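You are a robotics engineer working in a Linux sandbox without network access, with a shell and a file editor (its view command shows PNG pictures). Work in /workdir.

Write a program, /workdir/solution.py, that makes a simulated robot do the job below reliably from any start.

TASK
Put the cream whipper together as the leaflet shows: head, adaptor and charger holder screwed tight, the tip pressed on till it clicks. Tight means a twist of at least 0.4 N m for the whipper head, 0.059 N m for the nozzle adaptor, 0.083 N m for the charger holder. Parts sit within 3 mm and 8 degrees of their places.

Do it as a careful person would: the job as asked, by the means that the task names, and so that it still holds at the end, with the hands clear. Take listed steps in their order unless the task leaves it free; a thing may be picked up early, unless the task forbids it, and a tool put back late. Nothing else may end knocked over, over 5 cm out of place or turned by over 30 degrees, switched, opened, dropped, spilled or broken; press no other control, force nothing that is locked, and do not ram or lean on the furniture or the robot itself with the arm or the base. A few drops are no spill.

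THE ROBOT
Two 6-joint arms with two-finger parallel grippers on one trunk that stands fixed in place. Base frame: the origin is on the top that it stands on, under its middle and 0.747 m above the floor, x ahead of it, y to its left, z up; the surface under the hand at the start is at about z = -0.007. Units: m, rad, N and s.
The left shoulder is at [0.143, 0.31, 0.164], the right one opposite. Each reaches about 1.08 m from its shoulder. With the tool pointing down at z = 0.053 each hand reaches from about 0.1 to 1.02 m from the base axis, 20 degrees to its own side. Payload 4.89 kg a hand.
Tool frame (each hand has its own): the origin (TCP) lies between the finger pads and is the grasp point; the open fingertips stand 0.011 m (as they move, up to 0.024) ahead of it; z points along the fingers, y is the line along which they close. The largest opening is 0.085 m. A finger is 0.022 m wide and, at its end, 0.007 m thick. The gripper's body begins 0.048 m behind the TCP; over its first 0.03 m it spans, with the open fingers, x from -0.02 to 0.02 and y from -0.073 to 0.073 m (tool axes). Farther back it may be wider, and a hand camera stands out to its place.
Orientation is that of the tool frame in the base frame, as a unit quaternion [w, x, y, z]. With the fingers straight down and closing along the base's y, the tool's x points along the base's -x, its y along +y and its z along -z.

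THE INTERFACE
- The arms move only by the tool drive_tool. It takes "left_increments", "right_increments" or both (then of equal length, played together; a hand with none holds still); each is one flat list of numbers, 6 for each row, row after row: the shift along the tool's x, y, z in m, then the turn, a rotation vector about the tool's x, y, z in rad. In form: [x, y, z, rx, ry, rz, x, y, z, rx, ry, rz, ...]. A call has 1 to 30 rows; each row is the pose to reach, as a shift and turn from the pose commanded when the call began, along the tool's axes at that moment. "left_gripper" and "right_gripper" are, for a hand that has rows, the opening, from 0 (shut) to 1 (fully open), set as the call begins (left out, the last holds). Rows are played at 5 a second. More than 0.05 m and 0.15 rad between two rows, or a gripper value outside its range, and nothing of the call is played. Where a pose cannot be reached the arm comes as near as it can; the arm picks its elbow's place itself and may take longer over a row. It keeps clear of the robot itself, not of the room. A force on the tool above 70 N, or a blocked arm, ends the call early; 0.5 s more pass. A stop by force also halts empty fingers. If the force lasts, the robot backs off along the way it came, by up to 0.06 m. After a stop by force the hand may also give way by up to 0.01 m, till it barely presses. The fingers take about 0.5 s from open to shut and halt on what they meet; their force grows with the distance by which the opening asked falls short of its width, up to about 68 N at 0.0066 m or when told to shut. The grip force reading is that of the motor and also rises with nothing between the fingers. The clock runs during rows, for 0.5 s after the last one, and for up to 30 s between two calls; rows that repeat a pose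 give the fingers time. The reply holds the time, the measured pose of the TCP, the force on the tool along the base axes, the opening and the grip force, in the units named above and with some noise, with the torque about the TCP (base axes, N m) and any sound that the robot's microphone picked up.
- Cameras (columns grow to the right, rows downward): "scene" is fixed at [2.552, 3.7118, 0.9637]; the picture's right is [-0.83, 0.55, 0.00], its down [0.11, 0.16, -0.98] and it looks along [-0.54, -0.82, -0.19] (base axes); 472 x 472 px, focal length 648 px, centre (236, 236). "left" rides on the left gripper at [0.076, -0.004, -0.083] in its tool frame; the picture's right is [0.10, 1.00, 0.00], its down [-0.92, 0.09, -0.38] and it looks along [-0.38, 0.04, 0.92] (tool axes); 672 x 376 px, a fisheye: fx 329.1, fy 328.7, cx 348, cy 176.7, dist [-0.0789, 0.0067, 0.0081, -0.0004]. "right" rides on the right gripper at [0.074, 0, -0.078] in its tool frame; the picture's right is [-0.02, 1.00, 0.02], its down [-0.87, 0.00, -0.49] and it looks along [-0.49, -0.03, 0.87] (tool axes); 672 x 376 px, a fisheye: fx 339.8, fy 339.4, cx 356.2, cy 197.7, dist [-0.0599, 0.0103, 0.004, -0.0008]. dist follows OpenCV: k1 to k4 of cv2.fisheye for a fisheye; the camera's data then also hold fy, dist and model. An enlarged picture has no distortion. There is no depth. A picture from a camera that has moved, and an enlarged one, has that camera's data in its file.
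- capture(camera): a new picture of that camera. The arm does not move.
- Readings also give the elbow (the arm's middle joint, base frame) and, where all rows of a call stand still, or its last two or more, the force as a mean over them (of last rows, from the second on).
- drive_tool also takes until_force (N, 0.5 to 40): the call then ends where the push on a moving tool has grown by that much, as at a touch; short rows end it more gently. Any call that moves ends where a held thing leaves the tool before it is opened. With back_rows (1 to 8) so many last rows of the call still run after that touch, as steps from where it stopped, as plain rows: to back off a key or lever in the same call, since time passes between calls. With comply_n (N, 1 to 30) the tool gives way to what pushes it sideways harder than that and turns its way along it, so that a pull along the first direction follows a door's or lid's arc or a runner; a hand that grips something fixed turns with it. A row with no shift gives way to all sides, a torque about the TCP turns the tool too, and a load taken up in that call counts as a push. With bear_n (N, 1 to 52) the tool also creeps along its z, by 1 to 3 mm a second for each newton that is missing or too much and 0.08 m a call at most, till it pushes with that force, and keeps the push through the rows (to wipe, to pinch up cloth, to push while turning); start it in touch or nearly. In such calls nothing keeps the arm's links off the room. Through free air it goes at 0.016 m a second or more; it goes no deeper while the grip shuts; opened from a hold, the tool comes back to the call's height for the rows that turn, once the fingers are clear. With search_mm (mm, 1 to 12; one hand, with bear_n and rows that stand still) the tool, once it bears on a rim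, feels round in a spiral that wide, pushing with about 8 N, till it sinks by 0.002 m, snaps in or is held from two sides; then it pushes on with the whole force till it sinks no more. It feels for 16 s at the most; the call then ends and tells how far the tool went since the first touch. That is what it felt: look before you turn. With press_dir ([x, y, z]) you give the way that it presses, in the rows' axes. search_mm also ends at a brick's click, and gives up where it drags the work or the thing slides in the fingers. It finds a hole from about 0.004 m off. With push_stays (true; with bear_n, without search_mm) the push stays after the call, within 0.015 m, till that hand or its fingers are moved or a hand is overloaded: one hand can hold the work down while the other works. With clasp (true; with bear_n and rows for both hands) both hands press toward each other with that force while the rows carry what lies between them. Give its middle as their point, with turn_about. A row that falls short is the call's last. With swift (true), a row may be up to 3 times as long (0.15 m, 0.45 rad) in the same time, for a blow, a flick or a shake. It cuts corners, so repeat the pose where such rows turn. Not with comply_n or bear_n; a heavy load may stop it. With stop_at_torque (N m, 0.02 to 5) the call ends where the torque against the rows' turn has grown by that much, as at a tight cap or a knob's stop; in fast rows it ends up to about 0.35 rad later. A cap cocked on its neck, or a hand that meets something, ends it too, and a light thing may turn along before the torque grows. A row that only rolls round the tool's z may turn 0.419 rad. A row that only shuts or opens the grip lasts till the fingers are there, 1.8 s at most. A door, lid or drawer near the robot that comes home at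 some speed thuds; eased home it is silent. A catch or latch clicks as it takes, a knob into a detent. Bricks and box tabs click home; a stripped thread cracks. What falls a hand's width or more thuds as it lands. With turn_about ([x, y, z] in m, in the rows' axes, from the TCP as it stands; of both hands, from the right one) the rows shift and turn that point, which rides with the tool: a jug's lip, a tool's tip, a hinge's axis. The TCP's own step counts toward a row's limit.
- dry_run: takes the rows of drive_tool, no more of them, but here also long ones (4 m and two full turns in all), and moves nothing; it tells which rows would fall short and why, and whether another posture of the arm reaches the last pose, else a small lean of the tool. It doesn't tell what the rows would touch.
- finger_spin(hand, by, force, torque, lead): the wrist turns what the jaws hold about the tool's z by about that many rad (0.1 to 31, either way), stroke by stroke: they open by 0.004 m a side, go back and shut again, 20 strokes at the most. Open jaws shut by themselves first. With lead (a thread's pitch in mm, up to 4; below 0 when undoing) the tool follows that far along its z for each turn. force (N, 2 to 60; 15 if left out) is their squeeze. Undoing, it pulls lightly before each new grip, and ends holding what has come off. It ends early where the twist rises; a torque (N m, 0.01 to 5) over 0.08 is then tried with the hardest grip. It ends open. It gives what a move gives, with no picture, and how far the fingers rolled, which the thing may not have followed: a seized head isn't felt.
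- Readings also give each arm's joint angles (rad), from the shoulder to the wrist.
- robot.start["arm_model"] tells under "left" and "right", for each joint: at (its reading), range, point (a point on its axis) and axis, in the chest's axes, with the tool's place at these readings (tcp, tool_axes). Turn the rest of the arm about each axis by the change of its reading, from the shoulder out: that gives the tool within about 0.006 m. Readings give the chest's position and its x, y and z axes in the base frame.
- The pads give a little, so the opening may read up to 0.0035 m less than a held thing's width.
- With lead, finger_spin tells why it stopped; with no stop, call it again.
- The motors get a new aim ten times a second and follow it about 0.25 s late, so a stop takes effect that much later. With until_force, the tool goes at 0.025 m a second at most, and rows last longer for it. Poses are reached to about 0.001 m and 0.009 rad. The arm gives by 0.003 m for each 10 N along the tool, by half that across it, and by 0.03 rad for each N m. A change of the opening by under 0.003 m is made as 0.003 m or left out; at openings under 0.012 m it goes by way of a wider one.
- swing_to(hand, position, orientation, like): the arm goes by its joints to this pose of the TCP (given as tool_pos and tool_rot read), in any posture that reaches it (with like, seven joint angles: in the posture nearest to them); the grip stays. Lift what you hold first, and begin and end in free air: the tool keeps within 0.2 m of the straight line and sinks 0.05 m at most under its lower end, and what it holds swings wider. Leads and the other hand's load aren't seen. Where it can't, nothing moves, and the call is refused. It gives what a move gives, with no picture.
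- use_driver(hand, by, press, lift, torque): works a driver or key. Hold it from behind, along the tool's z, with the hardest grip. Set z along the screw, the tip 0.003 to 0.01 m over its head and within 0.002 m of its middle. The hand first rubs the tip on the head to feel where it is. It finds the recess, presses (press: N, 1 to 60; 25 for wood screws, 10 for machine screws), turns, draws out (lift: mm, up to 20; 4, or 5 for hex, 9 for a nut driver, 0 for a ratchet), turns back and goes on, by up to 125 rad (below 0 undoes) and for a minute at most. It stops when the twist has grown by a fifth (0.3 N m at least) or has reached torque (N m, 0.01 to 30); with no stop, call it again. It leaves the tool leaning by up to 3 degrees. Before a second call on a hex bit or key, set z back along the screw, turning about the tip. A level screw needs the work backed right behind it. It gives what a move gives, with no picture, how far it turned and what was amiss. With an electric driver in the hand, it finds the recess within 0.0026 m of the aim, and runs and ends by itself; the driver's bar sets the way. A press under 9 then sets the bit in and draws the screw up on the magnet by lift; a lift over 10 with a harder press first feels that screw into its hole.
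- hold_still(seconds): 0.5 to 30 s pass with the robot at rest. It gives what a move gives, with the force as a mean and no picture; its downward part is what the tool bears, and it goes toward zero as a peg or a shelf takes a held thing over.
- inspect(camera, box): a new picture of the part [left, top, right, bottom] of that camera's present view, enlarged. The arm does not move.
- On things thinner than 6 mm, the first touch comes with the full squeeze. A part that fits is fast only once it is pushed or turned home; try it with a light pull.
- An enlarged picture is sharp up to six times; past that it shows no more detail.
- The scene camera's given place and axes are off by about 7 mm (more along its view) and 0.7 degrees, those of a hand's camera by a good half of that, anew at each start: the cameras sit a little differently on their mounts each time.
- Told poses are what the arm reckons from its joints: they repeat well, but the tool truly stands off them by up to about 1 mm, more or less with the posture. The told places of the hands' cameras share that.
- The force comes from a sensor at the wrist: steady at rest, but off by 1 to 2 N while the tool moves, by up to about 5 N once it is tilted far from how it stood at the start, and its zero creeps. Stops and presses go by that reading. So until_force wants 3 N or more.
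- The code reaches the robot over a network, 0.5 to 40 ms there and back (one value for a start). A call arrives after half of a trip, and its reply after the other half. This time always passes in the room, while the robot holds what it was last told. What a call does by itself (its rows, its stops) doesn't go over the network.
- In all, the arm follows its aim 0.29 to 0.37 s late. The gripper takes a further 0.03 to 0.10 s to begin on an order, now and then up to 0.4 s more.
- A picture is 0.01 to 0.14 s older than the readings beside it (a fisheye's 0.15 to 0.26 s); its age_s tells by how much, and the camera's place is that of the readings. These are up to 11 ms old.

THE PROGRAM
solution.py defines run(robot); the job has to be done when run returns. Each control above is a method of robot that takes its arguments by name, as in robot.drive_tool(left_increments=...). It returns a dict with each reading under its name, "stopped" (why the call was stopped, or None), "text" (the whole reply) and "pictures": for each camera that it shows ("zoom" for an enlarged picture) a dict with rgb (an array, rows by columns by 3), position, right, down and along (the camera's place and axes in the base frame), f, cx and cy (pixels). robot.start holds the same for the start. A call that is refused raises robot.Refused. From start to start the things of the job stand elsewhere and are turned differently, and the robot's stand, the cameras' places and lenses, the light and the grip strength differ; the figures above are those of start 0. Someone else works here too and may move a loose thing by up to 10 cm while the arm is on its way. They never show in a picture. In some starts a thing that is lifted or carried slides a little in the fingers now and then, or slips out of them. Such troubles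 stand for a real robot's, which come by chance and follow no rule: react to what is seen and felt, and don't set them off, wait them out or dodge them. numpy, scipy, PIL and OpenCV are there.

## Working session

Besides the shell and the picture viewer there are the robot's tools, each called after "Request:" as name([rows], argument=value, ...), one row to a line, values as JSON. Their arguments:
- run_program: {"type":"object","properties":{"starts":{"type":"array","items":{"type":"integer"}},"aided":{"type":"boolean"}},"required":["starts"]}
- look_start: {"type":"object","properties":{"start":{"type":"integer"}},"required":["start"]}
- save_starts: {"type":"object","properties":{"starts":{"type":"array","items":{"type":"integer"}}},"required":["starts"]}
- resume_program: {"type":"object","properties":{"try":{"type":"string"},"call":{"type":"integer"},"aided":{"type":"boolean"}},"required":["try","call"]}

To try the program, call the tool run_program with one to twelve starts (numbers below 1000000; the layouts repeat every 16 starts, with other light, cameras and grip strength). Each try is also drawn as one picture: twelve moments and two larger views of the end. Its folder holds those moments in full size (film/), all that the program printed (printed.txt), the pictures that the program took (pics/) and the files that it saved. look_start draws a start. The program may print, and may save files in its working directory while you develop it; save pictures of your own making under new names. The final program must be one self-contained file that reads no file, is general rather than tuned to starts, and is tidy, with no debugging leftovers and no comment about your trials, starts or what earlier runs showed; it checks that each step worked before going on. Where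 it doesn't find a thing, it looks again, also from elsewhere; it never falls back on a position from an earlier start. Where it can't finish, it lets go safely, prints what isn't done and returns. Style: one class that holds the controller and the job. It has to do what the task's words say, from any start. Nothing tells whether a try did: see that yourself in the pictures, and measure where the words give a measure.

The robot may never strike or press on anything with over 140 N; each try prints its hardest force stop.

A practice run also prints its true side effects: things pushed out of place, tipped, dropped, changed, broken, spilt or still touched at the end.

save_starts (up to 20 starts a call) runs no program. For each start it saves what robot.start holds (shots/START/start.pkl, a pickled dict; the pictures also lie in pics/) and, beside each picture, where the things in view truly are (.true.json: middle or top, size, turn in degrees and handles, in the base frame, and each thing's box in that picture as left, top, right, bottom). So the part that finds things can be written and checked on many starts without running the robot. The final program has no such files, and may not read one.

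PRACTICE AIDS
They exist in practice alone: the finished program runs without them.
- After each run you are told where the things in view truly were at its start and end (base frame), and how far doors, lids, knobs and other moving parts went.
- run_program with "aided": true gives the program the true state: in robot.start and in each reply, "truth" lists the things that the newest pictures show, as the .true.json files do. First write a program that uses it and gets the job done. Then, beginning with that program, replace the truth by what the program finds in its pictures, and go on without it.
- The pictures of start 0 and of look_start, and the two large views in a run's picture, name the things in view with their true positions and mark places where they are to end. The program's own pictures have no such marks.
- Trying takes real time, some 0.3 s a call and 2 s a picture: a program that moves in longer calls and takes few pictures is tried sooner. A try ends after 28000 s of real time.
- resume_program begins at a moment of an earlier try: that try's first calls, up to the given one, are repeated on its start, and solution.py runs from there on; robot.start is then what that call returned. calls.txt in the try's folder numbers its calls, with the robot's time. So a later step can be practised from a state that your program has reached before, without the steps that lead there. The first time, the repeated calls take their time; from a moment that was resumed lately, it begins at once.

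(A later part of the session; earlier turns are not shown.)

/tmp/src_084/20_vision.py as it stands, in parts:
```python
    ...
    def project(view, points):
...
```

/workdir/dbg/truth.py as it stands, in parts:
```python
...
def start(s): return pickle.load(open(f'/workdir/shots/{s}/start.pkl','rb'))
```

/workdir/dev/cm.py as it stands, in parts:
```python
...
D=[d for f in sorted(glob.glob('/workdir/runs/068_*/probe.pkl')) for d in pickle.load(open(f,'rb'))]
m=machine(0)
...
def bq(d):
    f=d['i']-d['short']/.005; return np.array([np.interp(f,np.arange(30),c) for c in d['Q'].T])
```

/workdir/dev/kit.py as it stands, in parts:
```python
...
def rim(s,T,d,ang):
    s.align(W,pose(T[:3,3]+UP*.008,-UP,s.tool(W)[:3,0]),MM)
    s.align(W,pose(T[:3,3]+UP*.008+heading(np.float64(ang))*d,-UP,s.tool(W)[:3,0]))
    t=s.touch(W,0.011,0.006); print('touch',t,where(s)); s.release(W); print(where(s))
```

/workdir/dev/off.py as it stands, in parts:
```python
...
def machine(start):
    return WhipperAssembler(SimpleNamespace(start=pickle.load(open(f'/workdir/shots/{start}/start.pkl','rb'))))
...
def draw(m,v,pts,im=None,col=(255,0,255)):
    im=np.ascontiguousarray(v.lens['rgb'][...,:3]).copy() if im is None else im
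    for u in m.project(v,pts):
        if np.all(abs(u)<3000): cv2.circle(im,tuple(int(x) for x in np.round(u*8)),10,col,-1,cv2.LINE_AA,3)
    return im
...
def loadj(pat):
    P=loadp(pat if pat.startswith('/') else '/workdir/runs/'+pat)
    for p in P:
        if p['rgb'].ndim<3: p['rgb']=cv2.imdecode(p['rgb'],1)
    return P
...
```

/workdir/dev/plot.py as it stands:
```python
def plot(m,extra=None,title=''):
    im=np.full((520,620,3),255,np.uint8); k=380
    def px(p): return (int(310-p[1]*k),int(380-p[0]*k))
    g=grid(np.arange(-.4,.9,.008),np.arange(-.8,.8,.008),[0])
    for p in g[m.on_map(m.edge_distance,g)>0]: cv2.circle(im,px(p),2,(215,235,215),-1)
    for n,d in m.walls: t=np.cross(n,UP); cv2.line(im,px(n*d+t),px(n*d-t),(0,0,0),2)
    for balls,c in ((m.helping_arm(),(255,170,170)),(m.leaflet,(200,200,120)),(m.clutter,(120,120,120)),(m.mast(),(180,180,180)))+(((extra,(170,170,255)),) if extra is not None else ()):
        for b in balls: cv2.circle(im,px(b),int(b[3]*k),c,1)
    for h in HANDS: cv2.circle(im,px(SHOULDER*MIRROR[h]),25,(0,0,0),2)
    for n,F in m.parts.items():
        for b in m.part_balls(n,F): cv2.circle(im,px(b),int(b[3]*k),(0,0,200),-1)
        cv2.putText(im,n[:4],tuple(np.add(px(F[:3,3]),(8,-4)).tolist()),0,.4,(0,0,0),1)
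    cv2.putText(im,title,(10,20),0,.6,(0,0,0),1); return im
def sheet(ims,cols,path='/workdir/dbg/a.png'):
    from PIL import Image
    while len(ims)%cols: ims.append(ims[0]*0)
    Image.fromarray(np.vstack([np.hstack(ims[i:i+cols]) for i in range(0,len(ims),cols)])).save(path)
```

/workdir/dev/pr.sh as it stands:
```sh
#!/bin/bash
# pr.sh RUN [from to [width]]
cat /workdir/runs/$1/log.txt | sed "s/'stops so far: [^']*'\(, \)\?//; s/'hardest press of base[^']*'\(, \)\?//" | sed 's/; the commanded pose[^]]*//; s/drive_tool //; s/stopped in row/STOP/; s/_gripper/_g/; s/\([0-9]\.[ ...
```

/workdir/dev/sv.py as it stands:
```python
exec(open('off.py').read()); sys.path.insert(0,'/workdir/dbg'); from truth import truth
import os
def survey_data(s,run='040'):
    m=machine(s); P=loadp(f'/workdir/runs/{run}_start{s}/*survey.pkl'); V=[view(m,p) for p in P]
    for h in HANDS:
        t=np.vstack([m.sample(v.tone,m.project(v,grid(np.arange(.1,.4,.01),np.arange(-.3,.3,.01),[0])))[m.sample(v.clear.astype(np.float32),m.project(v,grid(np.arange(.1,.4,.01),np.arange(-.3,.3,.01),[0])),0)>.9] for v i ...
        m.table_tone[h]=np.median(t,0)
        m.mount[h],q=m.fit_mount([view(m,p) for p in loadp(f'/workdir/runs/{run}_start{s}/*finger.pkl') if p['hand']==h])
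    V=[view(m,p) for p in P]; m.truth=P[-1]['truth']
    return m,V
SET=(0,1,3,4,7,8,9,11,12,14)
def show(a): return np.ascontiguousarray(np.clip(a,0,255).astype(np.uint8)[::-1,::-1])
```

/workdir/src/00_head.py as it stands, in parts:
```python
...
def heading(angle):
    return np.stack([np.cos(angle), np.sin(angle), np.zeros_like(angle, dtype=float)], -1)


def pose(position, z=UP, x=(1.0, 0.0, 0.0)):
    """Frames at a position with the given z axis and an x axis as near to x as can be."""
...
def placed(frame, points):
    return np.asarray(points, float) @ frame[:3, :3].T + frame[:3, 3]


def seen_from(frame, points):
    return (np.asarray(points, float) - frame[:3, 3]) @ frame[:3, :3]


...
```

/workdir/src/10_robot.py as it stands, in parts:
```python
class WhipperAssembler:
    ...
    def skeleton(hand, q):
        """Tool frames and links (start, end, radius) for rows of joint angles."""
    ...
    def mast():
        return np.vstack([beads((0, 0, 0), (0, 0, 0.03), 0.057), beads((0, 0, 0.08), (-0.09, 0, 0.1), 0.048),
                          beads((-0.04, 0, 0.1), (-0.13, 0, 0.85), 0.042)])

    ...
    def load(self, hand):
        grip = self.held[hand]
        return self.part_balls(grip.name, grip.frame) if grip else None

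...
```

```bash
cd /workdir/dev && export OMP_NUM_THREADS=1 OPENBLAS_NUM_THREADS=1; ./pr.sh 067_start110 720 830 170 | grep -v "^#[0-9]*    \." ; ./pr.sh 067_start108 100 300 170 | grep -v "^#[0-9]*    \."; ./pr.sh 067_start108 546 660 170 | grep -v "^#[0-9]*    \."; grep -h "would meet" ../runs/067_*/log.txt | sed 's/.*would meet\([^;'"'"']*\).*/\1/' | sort | uniq -c; ls ../runs/067_start110 | grep -v pkl; head -c 600 ../runs/067_start110/calls.txt; grep -n "0.088\|0.095" /tmp/src_*/10_robot.py; ls -d /tmp/src_*
```

```text
#722 examine adaptor (204.5 -244.8 -8.2) True [0.34,0.34,0.34,0.28,0.37] ERR (0.4 0.1 0.3) tilt 90/90 
#722 !! SETBACK ('no grip takes the adaptor to its seat') bring<add<persist
#723 RELOCATE adaptor
#723 TAKE right adaptor lean 15 to axis 105
#728 sight right adaptor [0.39] (0.1 0.0 0.0) ERR (0.5 0.2 0.3) tilt 90/90
#735 grip adaptor [0.47,0.47] (-0.2 -0.0 0.2) 0.3deg ERR (0.8 -0.2 0.4) tilt 90/90
#738 grip adaptor [0.48,0.48] (-0.1 -0.0 0.0) 0.1deg ERR (0.7 0.2 -0.6) tilt 90/90
#749 examine adaptor (205.7 -104.6 -8.2) True [0.4,0.35,0.29,0.4,0.43] ERR (-0.1 0.1 0.3) tilt 90/90 
#758 measure head [0.52,0.2,0.2] (-2.6 4.8 0.1) ERR (0.1 -0.2 0.4) yaw -0 tilt 0
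#758 TAKE right adaptor lean -15 to axis 75
#763 sight right adaptor [0.42] (1.0 -0.0 0.0) ERR (0.8 0.2 0.3) tilt 90/90
#771 grip adaptor [0.34,0.34] (0.2 0.0 -0.2) 0.6deg ERR (0.1 0.2 -0.2) tilt 89/90
#776 grip adaptor [0.38,0.38] (-0.2 -0.1 0.1) 0.2deg ERR (0.7 -0.5 0.2) tilt 0/1
#781 foot adaptor (0.0 -0.8 0.6)
#781 foot adaptor (0.0 -0.8 0.6)
#824 TWIST adaptor 0.03 [0.0,0.01,0.0,0.0,0.0,0.0,0.0,0.01,0.0,0.01,0.0,-0.01,0.0,0.01,-0.01,0.01,0.0,0.0,0.03,0.02,0.01,0.03,0.02,0.01,-0.01,0.01]
#830 HOME adaptor (0.5) ERR (0.6 -1.0 -0.0) tilt 0/0
#830 !! SETBACK ('the adaptor is not tight') screw<fasten<add<persist
#830 ===== add adaptor False sim 1538s real 3381s
#105 examine head (239.6 -115.9 -8.4) True [0.44,0.44,0.17,0.15,0.49] ERR (-0.3 0.1 -0.4) yaw -0 tilt 0 
#105 ===== survey True sim 182s real 279s
#105 SITE True left ('(135.0 -105.0 -8.4)','(194.5 -38.1 -8.4)',array([ 0.73, 0.44, 2.5 , 1.38,-0.63, 0.  ])) 42s
#105 RELOCATE bottle
#105 TAKE left bottle lean 0 to axis 0
#110 sight left bottle [0.57] (0.6 -0.1 0.0) ERR (0.1 -0.2 0.1) tilt 0/0
#117 grip bottle [0.56,0.56] (-1.9 0.0 0.0) 0.8deg ERR (0.8 -1.5 -0.4) tilt 1/0
#120 grip bottle [0.55,0.55] (-0.0 0.0 0.0) 0.0deg ERR (1.2 -1.4 -0.6) tilt 0/1
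#131 examine bottle (134.6 -105.4 -8.4) True [0.46,0.09,0.1,0.08,0.52] ERR (0.1 -0.6 0.1) tilt 0/0 
#131 RELOCATE gasket
#131 TAKE right gasket lean 60 to axis 60
#138 sight right gasket [0.76] (0.1 0.6 0.0) ERR (0.3 0.3 0.5) tilt 0/0
#145 grip gasket [0.65,0.66] (1.0 0.0 0.9) 2.7deg ERR (-0.4 0.3 0.1) tilt 1/0
#150 grip gasket [0.69,0.68] (0.1 0.0 -0.1) 0.5deg ERR (-0.3 -0.0 0.3) tilt 0/1
#151 !! SETBACK ('the right hand did not get there') align<put_down<relocate<bring<add<persist
#168 examine gasket (68.2 -265.3 -8.4) True [0.51,0.22,0.23,0.21,0.67] ERR (-0.1 -0.3 1.4) tilt 1/0 scale 1.026
#168 RELOCATE gasket
#168 TAKE right gasket lean 59 to axis 60
#174 sight right gasket [0.58] (0.4 0.5 0.0) ERR (0.3 0.2 1.4) tilt 1/0
#181 grip gasket [0.56,0.56] (1.2 -0.1 0.4) 1.1deg ERR (-0.4 0.6 2.1) tilt 1/0
#185 grip gasket [0.56,0.56] (0.2 0.0 -0.3) 0.8deg ERR (-0.2 0.5 2.8) tilt 1/0
#186 !! SETBACK ('the right hand did not get there') align<put_down<relocate<bring<add<persist
#202 examine gasket (68.5 -264.8 -8.4) True [0.63,0.16,0.19,0.19,0.64] ERR (-0.1 -0.7 0.4) tilt 0/0 scale 1.026
#202 RELOCATE gasket
#202 TAKE right gasket lean 60 to axis 60
#208 sight right gasket [0.77] (-0.0 0.5 0.0) ERR (-0.1 -0.2 0.4) tilt 0/0
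#215 grip gasket [0.55,0.56] (1.8 -0.1 -0.5) 0.7deg ERR (-0.7 0.1 1.9) tilt 1/0
#220 grip gasket [0.57,0.57] (0.3 0.0 -0.4) 0.9deg ERR (-0.3 0.4 2.8) tilt 1/0
#221 !! SETBACK ('the right hand did not get there') align<put_down<relocate<bring<add<persist
#237 examine gasket (69.8 -266.2 -8.4) True [0.56,0.17,0.17,0.17,0.62] ERR (-0.0 -0.9 0.4) tilt 0/0 scale 1.026
#237 RELOCATE gasket
#237 TAKE right gasket lean 60 to axis 60
#242 sight right gasket [0.77] (0.2 0.7 0.0) ERR (0.2 -0.2 0.4) tilt 0/0
#249 grip gasket [0.57,0.57] (1.8 -0.1 -0.8) 0.5deg ERR (-0.5 -0.2 1.2) tilt 0/1
#254 grip gasket [0.57,0.58] (0.2 -0.0 -0.3) 0.7deg ERR (-0.4 -0.0 2.0) tilt 1/2
#255 !! SETBACK ('the right hand did not get there') align<put_down<relocate<bring<add<persist
#271 examine gasket (70.9 -265.9 -8.4) True [0.57,0.23,0.23,0.22,0.58] ERR (0.3 -0.8 0.4) tilt 0/0 scale 1.026
#271 RELOCATE gasket
#271 TAKE right gasket lean 45 to axis 45
#277 sight right gasket [0.78] (0.2 0.3 0.0) ERR (0.5 -0.4 0.4) tilt 0/0
#284 grip gasket [0.82,0.82] (0.5 0.0 0.6) 0.3deg ERR (-0.6 -0.5 -0.1) tilt 0/0
#284 !! SETBACK ('the right arm found no free way') go<put_down<relocate<bring<add<persist
#299 examine gasket (71.9 -266.9 -8.4) True [0.65,0.16,0.14,0.16,0.7] ERR (0.2 0.2 0.4) tilt 0/0 scale 1.026
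#299 RELOCATE gasket
#299 TAKE right gasket lean 45 to axis 45
#546 HOME adaptor (-0.3) ERR (-0.0 0.1 -0.7) tilt 0/0
#546 ===== add adaptor True sim 1063s real 1961s
#553 measure head [0.35,0.35,0.12] (-0.3 -0.2 0.1) ERR (0.0 -0.3 0.4) yaw 0 tilt 0
#553 TAKE right charger lean -30 to axis 60
#560 sight right charger [0.33] (0.1 1.0 0.0) ERR (0.3 1.0 1.0) tilt 90/90
#567 grip charger [0.12,0.43] (5.6 -0.0 10.2) 15.7deg ERR (-0.2 -1.3 4.3) tilt 74/62
#571 grip charger [0.43,0.43] (1.2 -0.1 -0.2) 2.5deg ERR (6.0 -5.8 0.2) tilt 3/24
#578 foot charger (0.9 -0.2 -0.0)
#578 foot charger (0.9 -0.2 -0.0)
#587 !! SETBACK ('the charger is not on its seat') feel_top<fasten<add<persist
#595 examine charger (139.5 -116.8 130.6) False [0.05,0.04,0.06,0.05,0.07]  
#619 examine charger (260.3 -188.0 -8.4) True [0.47,0.47,0.32,0.2,0.54] ERR (-0.7 -0.2 0.2) tilt 90/90 
#626 measure head [0.41,0.14,0.41] (-0.1 -0.2 0.2) ERR (-0.0 -0.4 0.6) yaw -0 tilt 0
#626 TAKE right charger lean 15 to axis 105
#632 sight right charger [0.52] (0.4 -0.5 0.0) ERR (-0.3 -0.7 0.2) tilt 90/90
#639 grip charger [0.58,0.56] (0.6 0.1 -0.5) 1.4deg ERR (-0.3 0.4 -0.3) tilt 91/90
#643 grip charger [0.57,0.57] (0.2 -0.1 -0.2) 0.7deg ERR (-0.6 0.5 1.2) tilt 1/1
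#645 foot charger (0.3 -0.3 1.1)
#645 foot charger (0.3 -0.3 1.1)
#656 HOME charger (0.2) ERR (0.4 0.0 0.2) tilt 0/0
#656 ===== add charger True sim 1245s real 2424s
#656 RELOCATE holder
#656 TAKE right holder lean 0 to axis 90
#660 sight right holder [0.23] (0.1 0.5 0.0) ERR (-0.3 -0.2 0.2) tilt 90/90
      4  the other arm
     13  the robot
calls.txt
film
film.png
log.txt
pics
printed.txt
solution.py
1 1.5 s drive_tool
2 2.8 s drive_tool
3 4.9 s drive_tool
4 7.2 s drive_tool
5 8.1 s drive_tool
6 8.2 s inspect
7 8.2 s inspect
8 12.7 s drive_tool
9 13.7 s hold_still
10 13.8 s capture
11 16.9 s drive_tool
12 17.9 s hold_still
13 18.0 s capture
14 21.1 s drive_tool
15 22.1 s hold_still
16 22.2 s capture
17 25.3 s drive_tool
18 26.4 s hold_still
19 26.4 s capture
20 29.6 s drive_tool
21 30.6 s hold_still
22 30.6 s capture
23 31.5 s drive_tool
24 31.6 s inspect
25 31.6 s inspect
26 36.1 s drive_tool
27 37.1 s hold_still
28 37.1 s capture
29 40.3 s drive_tool
30 41.3 s hold_still
31 41.4 s captur/tmp/src_084/10_robot.py:152:                 (shoulder + 0.04 * side, shoulder + 0.15 * side, 0.088),
/tmp/src_084/10_robot.py:154:                 (elbow + 0.02 * side, elbow + 0.16 * side, 0.095),
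/tmp/src_041
/tmp/src_067
/tmp/src_084
/tmp/src_before
```

```bash
cd /workdir/dev && cat cm.py | head -60; ls -t *.py | head -30; diff <(sed -n '/links = \[/,/mirror = /p' /tmp/src_067/10_robot.py) <(sed -n '/links = \[/,/mirror = /p' ../src/10_robot.py); sed -n '/^def exp/,$p' ../runs/066*/solution.py | head -60; grep -h "would meet" ../runs/067_*/log.txt | cut -c1-330 | head -20
```

```text
exec(open('off.py').read())
import re,collections
D=[d for f in sorted(glob.glob('/workdir/runs/068_*/probe.pkl')) for d in pickle.load(open(f,'rb'))]
m=machine(0)
for d in D:
    x=re.findall(r'row (\d+): ([^;]*); short by ([\d.]+) m',d['text']); d['why']=x[0][1][19:] if x else None; d['i']=int(x[0][0])-1 if x else None; d['short']=float(x[0][2]) if x else None
def pts(h,q):
    F,L=m.skeleton(h,q); z=F[:,:3,2]
    return dict(B=L[0][0]-UP*.044,S0=L[0][0]+UP*.12,S=L[2][0],E=L[2][1],E0=L[4][0],W=L[4][1],K=L[5][1],C=L[6][1],Fl=L[6][1]+.1*z,G=F[:,:3,3]-.06*z,T=F[:,:3,3],cam=F[:,:3,3]+F[:,:3,:3]@np.array([.08,0,-.095]))
def sd(a,b,c,d):
    t=np.linspace(0,1,41)[None,:,None]; P=a[:,None]+t*(b-a)[:,None]; o=P-c[:,None]; s=(d-c)[:,None]
    k=np.clip((o*s).sum(2)/((s*s).sum(2)+1e-12),0,1); return np.linalg.norm(o-k[...,None]*s,axis=2).min(1)
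def comps(h,q,w):
    """named components as dense balls"""
    F,L=m.skeleton(h,q); out={}
    for i,(a,b,r) in enumerate(L): out['L%d'%i]=np.c_[np.linspace(a[0],b[0],40),np.full(40,r)]
    for i,(lo,hi) in enumerate(m.hand_boxes(h,w)):
        P=placed(F[0],grid(*[np.linspace(a,b,int((b-a)/.008)+2) for a,b in zip(lo,hi)])); k='fing' if i<8 else ('body','base','plug','cam')[i-8]
        out[k]=np.vstack([out.get(k,np.zeros((0,4))),np.c_[P,np.zeros(len(P))]])
    return out
from scipy.spatial.distance import cdist
def near(A,B,skip=lambda a,b:False):
    r=[]
    for a in A:
        for b in B:
            if skip(a,b): continue
            M=cdist(A[a][:,:3],B[b][:,:3])-A[a][:,3:]-B[b][:,3]; i,j=np.unravel_index(M.argmin(),M.shape); r.append((M.min(),a,b,A[a][i,:3],B[b][j,:3],i,j))
    return sorted(r,key=lambda x:x[0])
def bq(d):
    f=d['i']-d['short']/.005; return np.array([np.interp(f,np.arange(30),c) for c in d['Q'].T])
fake.py
worlds.py
full.py
k2.py
kit.py
k1.py
cm.py
x1.py
off.py
h16.py
h15.py
hw.py
h13.py
h14.py
h12.py
h11.py
hc.py
h10.py
h9.py
h8.py
h7.py
h6.py
h5.py
h4.py
h3.py
h2.py
hm.py
h1.py
show.py
t10.py
1,6c1,6
<         links = [(shoulder - 0.12 * UP, shoulder + 0.02 * UP, 0.066),
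<                  (shoulder + 0.04 * side, shoulder + 0.158 * side, 0.062),
<                  (shoulder + 0.138 * side, elbow + 0.138 * side, 0.052),
<                  (elbow + 0.01 * side, elbow + 0.155 * side, 0.082),
<                  (elbow + 0.007 * side, wrist + 0.007 * side, 0.041),
<                  (wrist - 0.018 * side, knuckle, 0.042),
---
>         links = [(shoulder - 0.13 * UP, shoulder, 0.1),
>                  (shoulder + 0.04 * side, shoulder + 0.15 * side, 0.088),
>                  (shoulder + 0.15 * side, elbow + 0.15 * side, 0.076),
>                  (elbow + 0.02 * side, elbow + 0.16 * side, 0.095),
>                  (elbow + 0.007 * side, wrist + 0.007 * side, 0.058),
>                  (wrist - 0.005 * side, wrist + 0.08 * side, 0.064),
def exp(s):
    s.log=lambda *a: None
    W,Hh=s.worker,s.helper
    s.set_jaws(W,0.07); s.withdraw(W,UP*0.08); s.held[W]=None
    rng=np.random.default_rng(0); T=s.tool(W); Ht=s.tool(Hh)
    frames,links=s.skeleton(Hh,s.joints(Hh))
    sets={'L%d'%i:beads(a[0],b[0],r+0.012) for i,(a,b,r) in enumerate(links)}
    allb=s.arm_balls(Hh); n=sum(len(v) for v in sets.values()); sets['hand']=allb[n:-8]; sets['cam']=allb[-8:]
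    for k in range(120):
        tgt=placed(Ht,[rng.uniform(-0.02,0.05),rng.uniform(-0.12,0.12),rng.uniform(-0.3,0.05)])
        if k>60: a,b,_=links[rng.integers(0,6)]; tgt=a[0]+rng.uniform()*(b-a)[0]+rng.normal(size=3)*0.03
        G=T@motion(turn=(rng.normal()*0.25,rng.normal()*0.25,rng.uniform(-1.45,1.45))); G[:3,3]=tgt
        st=step_between(T,G); rows=np.outer(np.r_[0.3,np.linspace(0.4,1,29)],st)
        try: r=s.robot.dry_run(**{W+'_increments':rows.ravel().tolist()})
        except Exception as e: print(e); continue
        m=re.search(r'row (\d+)[^;]*other arm',r['text'])
        q=s.solve(W,np.array([T@motion(x[:3],x[3:]) for x in rows]))
        c={n:s.clearance(W,q,b) for n,b in sets.items()}
        if m:
            i=int(m.group(1))-1; n=min(c,key=lambda n:c[n][i]); print('MEET',i,' '.join('%s:%.0f'%(n,c[n][i]*1e3) for n in c if c[n][i]<0.05))
        
        if k in (30,60,90): s.turn(W,T[:3,3],{30:2.5,60:-2.9,90:-1.5}[k]); T=s.tool(W)
#1066    . R {} ['right hand out of reach, approached as far as the arm can: row 3 (row 3: the arm would meet the other arm; short by 0.017 m and 0.0 rad)', 'hardest press of base, trunk or arm so far: 78 N', 'stops so far: 3, the hardest at 70 N'] (118.0 -73.1 236.9) F [2.7, 2.2, 0.7] M [-0.18, 0.31, -0.31] w 0.0283
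#431    . R {} ["right hand out of reach, approached as far as the arm can: row 12 (row 12: the arm would meet the robot's body; short by 0.007 m and 0.087 rad)", 'stops so far: 1, the hardest at 75 N'] (166.7 -279.2 134.4) F [-2.1, -1.0, -2.9] M [0.08, 0.1, -0.14] w 0.0452
#433    . R {} ["right hand out of reach, approached as far as the arm can: row 1 (row 1: the arm would meet the robot's body; short by 0.02 m and 0.0 rad)", 'stops so far: 1, the hardest at 75 N'] (166.7 -279.2 134.4) F [-2.2, -0.9, -2.9] M [0.07, 0.1, -0.13] w 0.0452
#445    . R {} ["right hand out of reach, approached as far as the arm can: row 2 (row 2: the arm would meet the robot's body; short by 0.007 m and 0.052 rad)", 'stops so far: 1, the hardest at 75 N'] (170.3 -285.8 104.6) F [-3.0, -1.1, -4.5] M [0.17, 0.22, -0.25] w 0.0212
#447    . R {} ["right hand out of reach, approached as far as the arm can: row 1 (row 1: the arm would meet the robot's body; short by 0.018 m and 0.0 rad)", 'stops so far: 1, the hardest at 75 N'] (170.4 -285.9 104.7) F [-2.9, -0.9, -4.6] M [0.16, 0.25, -0.21] w 0.0212
#462    . R {} ["right hand out of reach, approached as far as the arm can: row 7 (row 7: the arm would meet the robot's body; short by 0.006 m and 0.035 rad)", 'stops so far: 1, the hardest at 75 N'] (185.4 -288.5 129.2) F [-2.3, -0.6, -3.2] M [0.15, 0.18, -0.16] w 0.0448
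#464    . R {} ["right hand out of reach, approached as far as the arm can: row 1 (row 1: the arm would meet the robot's body; short by 0.02 m and 0.0 rad)", 'stops so far: 1, the hardest at 75 N'] (185.5 -288.5 129.3) F [-2.2, -0.6, -3.1] M [0.15, 0.16, -0.15] w 0.0448
#478    . R {} ["right hand out of reach, approached as far as the arm can: row 1 (row 1: the arm would meet the robot's body; short by 0.006 m and 0.0 rad)", 'stops so far: 1, the hardest at 75 N'] (160.2 -283.1 94.2) F [-3.0, -1.2, -4.6] M [0.2, 0.23, -0.25] w 0.0212
#480    . R {} ["right hand out of reach, approached as far as the arm can: row 1 (row 1: the arm would meet the robot's body; short by 0.016 m and 0.0 rad)", 'stops so far: 1, the hardest at 75 N'] (160.1 -282.9 95.1) F [-2.9, -1.2, -4.7] M [0.21, 0.24, -0.25] w 0.0212
#481    . R {} ["right hand out of reach, approached as far as the arm can: row 1 (row 1: the arm would meet the robot's body; short by 0.019 m and 0.07 rad)", 'stops so far: 1, the hardest at 75 N'] (161.5 -282.6 95.8) F [-2.7, -1.0, -4.5] M [0.16, 0.24, -0.22] w 0.0212
#483    . R {} ["right hand out of reach, approached as far as the arm can: row 1 (row 1: the arm would meet the robot's body; short by 0.018 m and 0.0 rad)", 'stops so far: 1, the hardest at 75 N'] (161.5 -282.6 95.8) F [-2.7, -0.7, -4.7] M [0.14, 0.27, -0.19] w 0.0212
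#484    . R {} ["right hand out of reach, approached as far as the arm can: row 1 (row 1: the arm would meet the robot's body; short by 0.011 m and 0.07 rad)", 'stops so far: 1, the hardest at 75 N'] (161.5 -282.6 95.8) F [-2.7, -0.6, -4.8] M [0.14, 0.29, -0.17] w 0.0212
#486    . R {} ["right hand out of reach, approached as far as the arm can: row 1 (row 1: the arm would meet the robot's body; short by 0.018 m and 0.0 rad)", 'stops so far: 1, the hardest at 75 N'] (161.5 -282.6 95.8) F [-2.6, -0.8, -4.7] M [0.15, 0.29, -0.2] w 0.0212
#491    . R {} ["right hand out of reach, approached as far as the arm can: row 2 (row 2: the arm would meet the robot's body; short by 0.01 m and 0.0 rad)", 'stops so far: 1, the hardest at 75 N'] (161.0 -283.2 95.3) F [-2.6, -0.7, -3.4] M [0.15, 0.19, -0.19] w 0.0328
#181    . L {} ['left hand out of reach, approached as far as the arm can: row 14 (row 14: the arm would meet the other arm; short by 0.001 m and 0.14 rad)'] (310.1 -209.7 412.5) F [-0.3, -0.7, -0.4] M [0.11, -0.05, 0.01] w 0.0853
#205    . L {} ['left hand out of reach, approached as far as the arm can: row 5 (row 5: the arm would meet the other arm; short by 0.005 m and 0.035 rad)'] (312.6 -206.3 407.3) F [-0.3, 0.4, -1.0] M [-0.04, -0.03, 0.03] w 0.0543
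#207    . L {} ['left hand out of reach, approached as far as the arm can: row 1 (row 1: the arm would meet the other arm; short by 0.015 m and 0.0 rad)'] (312.7 -206.0 409.4) F [-1.0, 0.6, -1.0] M [-0.08, -0.14, 0.01] w 0.0543
```

```bash
cd /workdir/dev && export OMP_NUM_THREADS=1 OPENBLAS_NUM_THREADS=1; cat x1.py; cat > /tmp/a.py <<'E'
exec(open('cm.py').read())
print(len(D),collections.Counter(d['why'] for d in D), D[0].keys())
M=m.mast(); out=[]
for d in D:
    h=d['hand'] if 'hand' in d else d['h']
    Q=d['Q'] if d['i'] is None else np.vstack([d['Q'][:max(d['i']-3,0)],bq(d)]) if d['i']>0 else None
    if Q is None: continue
    F,L=m.skeleton(h,Q); best=(1,)
    for i,(a,b,r) in enumerate(L):
        P=a[:,None]+np.linspace(0,1,30)[None,:,None]*(b-a)[:,None]; g=(np.linalg.norm(P[:,:,None]-M[:,:3],axis=3)-M[:,3]-r); k=np.unravel_index(g.argmin(),g.shape)
        best=min(best,(g.min(),i,k[0]==len(Q)-1,k[1],M[k[2],2].round(2)))
    if best[0]<.02: out.append((best[1],round(best[0]*1e3),d['why'],*best[2:]))
for o in sorted(out,key=lambda o:o[:2]): print(*o)
E
python3 - < /tmp/a.py | sed 's/np.float64//g' | cut -c1-500 | head -90
```

```text
def run(robot):
    Dev.SAVE = False; s = Dev(robot); s.log = lambda *a: None
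    rng = np.random.default_rng(int(abs(s.tool('left')[0, 3]) * 1e6)); out = []
    s.walls = [(np.array([1., 0, 0]), 0.66)]
    slab = np.insert(grid(np.arange(0.1, 0.7, .05), np.arange(-.55, .56, .05), [0.1]), 3, 0.04, axis=1)
    slab = slab[np.hypot(slab[:, 0] - .06, np.abs(slab[:, 1]) - .42) > .3]
    leaf = np.insert(grid([.5, .58, .66], np.arange(-.5, .56, .05), [0.15, 0.25]), 3, 0.05, axis=1)
    s.clutter = np.vstack([slab, leaf]); far = np.array([[5., 5, 5, .1]])
    for hand in HANDS: s.withdraw(hand, UP * max(LOOKOUT[2] - 0.01 - s.tool(hand)[2, 3], 0))
    for hand in sorted(HANDS, key=lambda hand: -s.tool(hand)[1, 3] * MIRROR[hand][1]): s.go(hand, pose(LOOKOUT * MIRROR[hand], -UP, (-1, 0, 0)))
    for rnd in range(6):
        W = HANDS[rnd % 2]; Hh = OTHER[W]
        s.park(W); s.park(Hh); s.set_jaws(W, rng.choice([0.0, 0.04, 0.085])); s.set_jaws(Hh, 0.057)
        for _ in range(200):
            g = pose(np.array([rng.uniform(.15, .38), rng.uniform(-.25, .1), .25]) * MIRROR[Hh], heading(rng.uniform(0, 6.3)) - UP * (rnd > 3) * 2, UP + [.01, 0, 0])
            q = s.solve(Hh, g)
            if s.clearance(Hh, q, s.obstacles(Hh))[0] > 0.04:
                try:
                    if s.travel(Hh, q[0]): break
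                except RuntimeError: break
        T = s.tool(W); q0 = s.joints(W); Ht = s.tool(Hh); links = s.skeleton(Hh, s.joints(Hh))[1]
        balls = np.vstack([s.arm_balls(Hh), s.mast()]); walls, s.walls, s.table = s.walls, [], -1
        n = 0; t0 = time.time()
        while n < 90 and time.time() - t0 < 420:
            kind = (0, 0, 1, 1, 2, 3)[n % 6]
            if kind == 0: tgt = placed(Ht, [rng.uniform(0.0, 0.2), rng.uniform(-0.1, 0.1), rng.uniform(-0.2, 0.08)])
            elif kind == 1: a, b, _ = links[rng.integers(0, 7)]; tgt = a[0] + rng.uniform() * (b - a)[0] + rng.normal(size=3) * 0.12 - UP * 0.1
            elif kind == 2: tgt = (SHOULDER * [1, 1, 0] + heading(rng.uniform(-1, 2.2)) * rng.uniform(.08, .25)) * MIRROR[W] + UP * rng.uniform(0, .3)
            else: tgt = np.array([rng.uniform(-.1, .2), rng.uniform(-.2, .2), rng.uniform(0, .35)])
            lean = rng.uniform(0, 1.6)
            G = pose(tgt, heading(rng.uniform(0, 6.3)) * np.sin(lean) - UP * np.cos(lean), rng.normal(size=3))
            ways = unit(rng.normal(size=(8, 3)))
            c = s.clearance(W, s.solve(W, np.array([G] + [shifted(G, w * .09) for w in ways])), balls)
            if not (-0.03 < c[0] < -0.005 and c[1:].max() > 0.049): continue
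            Fs = np.array([shifted(G, ways[np.argmax(c[1:])] * x) for x in np.linspace(.1, -.01, 23)]); Q = s.solve(W, Fs)
            if np.isnan(Q).any() or np.abs(np.diff(Q, axis=0)).max() > .2: continue
            if s.clearance(W, np.linspace(q0, Q[0], 25), balls).min() < 0.035: continue
            Q = np.vstack([np.linspace(q0, Q[0], 9)[1:-1], Q]); rows = step_between(T, s.skeleton(W, Q)[0])
            if np.abs(rows).max() > 1.5:
                continue
            try: r = s.robot.dry_run(**{W + '_increments': rows.ravel().tolist()})
            except Exception as e: print(e); n += 1; continue
            out.append(dict(hand=W, Q=Q, other=s.joints(Hh), text=r['text'], kind=kind, w=s.width(W), wo=s.width(Hh), mount=s.mount)); n += 1
            if n % 15 == 0:
                s.walls, s.table = walls, -.005
                for _ in range(50):
                    q = s.parking(W) + np.array([rng.uniform(0, .5), rng.uniform(-.1, .1), rng.uniform(0, .6), rng.uniform(-.5, 1), rng.uniform(-.8, .8), rng.uniform(-2.5, 2.5)])
                    if s.clearance(W, q, s.obstacles(W))[0] > .049:
                        try:
                            if s.travel(W, q): break
                        except RuntimeError: break
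                T = s.tool(W); q0 = s.joints(W); s.walls, s.table = [], -1
        s.walls, s.table = walls, -.005
        print(rnd, n, time.time() - t0); pickle.dump(out, open('probe.pkl', 'wb'))
1518 Counter({None: 818, 'the other arm': 427, "the robot's body": 273}) dict_keys(['hand', 'Q', 'other', 'text', 'kind', 'w', 'wo', 'mount', 'why', 'i', 'short'])
3 -44 None True 29 0.43
3 -37 None True 0 0.41
3 -35 None True 29 0.46
3 -34 None True 29 0.43
3 -34 None True 29 0.46
3 -33 None True 0 0.41
3 -31 None True 29 0.46
3 -31 None True 29 0.46
3 -31 None True 29 0.46
3 -30 None True 0 0.38
3 -29 None True 8 0.43
3 -29 the robot's body True 29 0.43
3 -29 None True 29 0.43
3 -27 None True 29 0.46
3 -27 None True 29 0.46
3 -27 None True 29 0.46
3 -26 None True 21 0.43
3 -25 None True 29 0.38
3 -24 None True 28 0.46
3 -23 None True 0 0.43
3 -23 None True 29 0.46
3 -22 None True 29 0.46
3 -22 None True 29 0.46
3 -22 None True 0 0.41
3 -21 None True 4 0.43
3 -20 None True 13 0.43
3 -19 None True 29 0.46
3 -19 None True 29 0.46
3 -18 the robot's body True 29 0.46
3 -17 the robot's body True 0 0.43
3 -17 the robot's body True 7 0.43
3 -17 None True 29 0.49
3 -16 None False 0 0.41
3 -15 None True 29 0.46
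3 -15 None True 0 0.43
3 -14 None True 7 0.43
3 -14 None True 29 0.46
3 -11 the robot's body True 29 0.49
3 -9 the robot's body True 29 0.08
3 -9 None True 29 0.49
3 -8 the other arm True 0 0.43
3 -6 None True 0 0.43
3 -3 the robot's body True 29 0.49
3 -1 None False 0 0.38
3 0 None True 29 0.49
3 1 the robot's body True 29 0.49
3 13 None False 0 0.46
3 15 the robot's body True 29 0.49
3 16 the robot's body True 29 0.46
3 19 the robot's body True 0 0.46
3 20 the robot's body True 29 0.49
6 -14 None True 2 0.68
6 -7 None True 14 0.52
6 -2 None True 0 0.68
6 -1 the robot's body True 23 0.52
6 -1 None True 0 0.77
6 1 None True 17 0.54
6 5 None True 21 0.54
6 5 None True 21 0.29
6 13 None True 9 0.46
6 18 the robot's body True 12 0.49
6 20 None True 13 0.43
7 -25 None True 0 0.43
7 -25 None True 0 0.57
7 -24 None True 0 0.54
7 -23 None True 5 0.54
7 -22 None True 0 0.6
7 -19 None True 0 0.35
7 -17 None True 3 0.52
7 -17 None True 25 0.43
7 -17 None True 0 0.38
7 -17 None True 2 0.57
7 -16 None True 0 0.38
7 -15 None True 0 0.54
7 -13 None True 0 0.35
7 -12 None True 0 0.46
7 -11 None True 0 0.6
7 -11 None True 0 0.46
7 -8 None True 0 0.52
7 -8 None True 0 0.43
7 -8 None True 0 0.49
7 -7 None True 0 0.46
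7 -7 the robot's body True 13 0.24
7 -7 None True 0 0.49
7 -6 None True 15 0.57
7 -6 None True 4 0.32
7 -6 None True 17 0.49
7 -5 None True 1 0.54
7 -5 None True 0 0.38
```

```bash
cd /workdir/dev && export OMP_NUM_THREADS=1 OPENBLAS_NUM_THREADS=1; cat > /tmp/a.py <<'E'
exec(open('worlds.py').read())
from PIL import Image
m=machine(0); M=m.mast(); tgt=np.array([-.085,0,.45]); C=[]
for f in glob.glob('/workdir/runs/*/p*.pkl'):
    if os.path.getsize(f)>3e6 or 'probe' in f: continue
    if not any(k in f for k in ('calibrate','search','survey','_x_')): continue
    try: p=pickle.load(open(f,'rb'))
    except Exception: continue
    if not isinstance(p,dict) or 'position' not in p: continue
    v=SimpleNamespace(camera=pose(p['position'],p['along'],p['right']),lens=p); u=m.project(v,M[:,:3]); H=376 if 'dist' in p else 672
    ins=(u[:,0]>0)&(u[:,0]<672)&(u[:,1]>0)&(u[:,1]<H)&(seen_from(v.camera,M[:,:3])[:,2]>.05)
    if ins.any(): C.append((M[ins,2].max(),f))
C.sort(reverse=True); print(C[:12]); ims=[]
for z,f in C[:12:2]:
    p=loadj(f)[0]; v=SimpleNamespace(camera=pose(p['position'],p['along'],p['right']),lens=p); im=np.ascontiguousarray(p['rgb'][...,:3]).copy()
    for b in M:
        F=pose(b[:3],b[:3]-p['position']); draw(m,v,placed(F,heading(np.arange(24)*np.pi/12)*b[3]),im)
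    ims.append(cv2.resize(im,(672,376)))
sheet(ims,2)
p=m.robot.start['pictures']['scene']; v=SimpleNamespace(camera=pose(p['position'],p['along'],p['right']),lens=p); u=m.project(v,M[:,:3]); print(u[[0,-1]])
c=u.mean(0).astype(int); im=cv2.resize(p['rgb'][c[1]-90:c[1]+90,c[0]-90:c[0]+90,:3],None,fx=5,fy=5,interpolation=cv2.INTER_CUBIC)
for b,x in zip(M,u): cv2.circle(im,tuple(((x-c+90.5)*5).astype(int).tolist()),int(b[3]*648/4.5*5),(255,0,255),1)
Image.fromarray(im).save('/workdir/dbg/b.png')
E
python3 - < /tmp/a.py | sed 's/np.float64//g' | cut -c1-900
```

```text
[((0.43333333333333335), '/workdir/runs/067_start104/p0542_search_adaptor.pkl'), ((0.40555555555555556), '/workdir/runs/067_start110/p0019_calibrate_.pkl'), ((0.40555555555555556), '/workdir/runs/005_start1/p025_survey.pkl'), ((0.40555555555555556), '/workdir/runs/005_start1/p020_survey.pkl'), ((0.40555555555555556), '/workdir/runs/005_start0/p006_survey.pkl'), ((0.37777777777777777), '/workdir/runs/067_start101/p0037_calibrate_.pkl'), ((0.37777777777777777), '/workdir/runs/067_start100/p0037_calibrate_.pkl'), ((0.37777777777777777), '/workdir/runs/041_start1/p0037_calibrate_.pkl'), ((0.37777777777777777), '/workdir/runs/040_start12/p005_survey.pkl'), ((0.37777777777777777), '/workdir/runs/040_start1/p012_survey.pkl'), ((0.37777777777777777), '/workdir/runs/006_start12/p010_survey.pkl'), ((0.37777777777777777), '/workdir/runs/005_start1/p011_survey.pkl')]
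[[244.5573 246.245 ]
 [260.2864 124.6142]]
```

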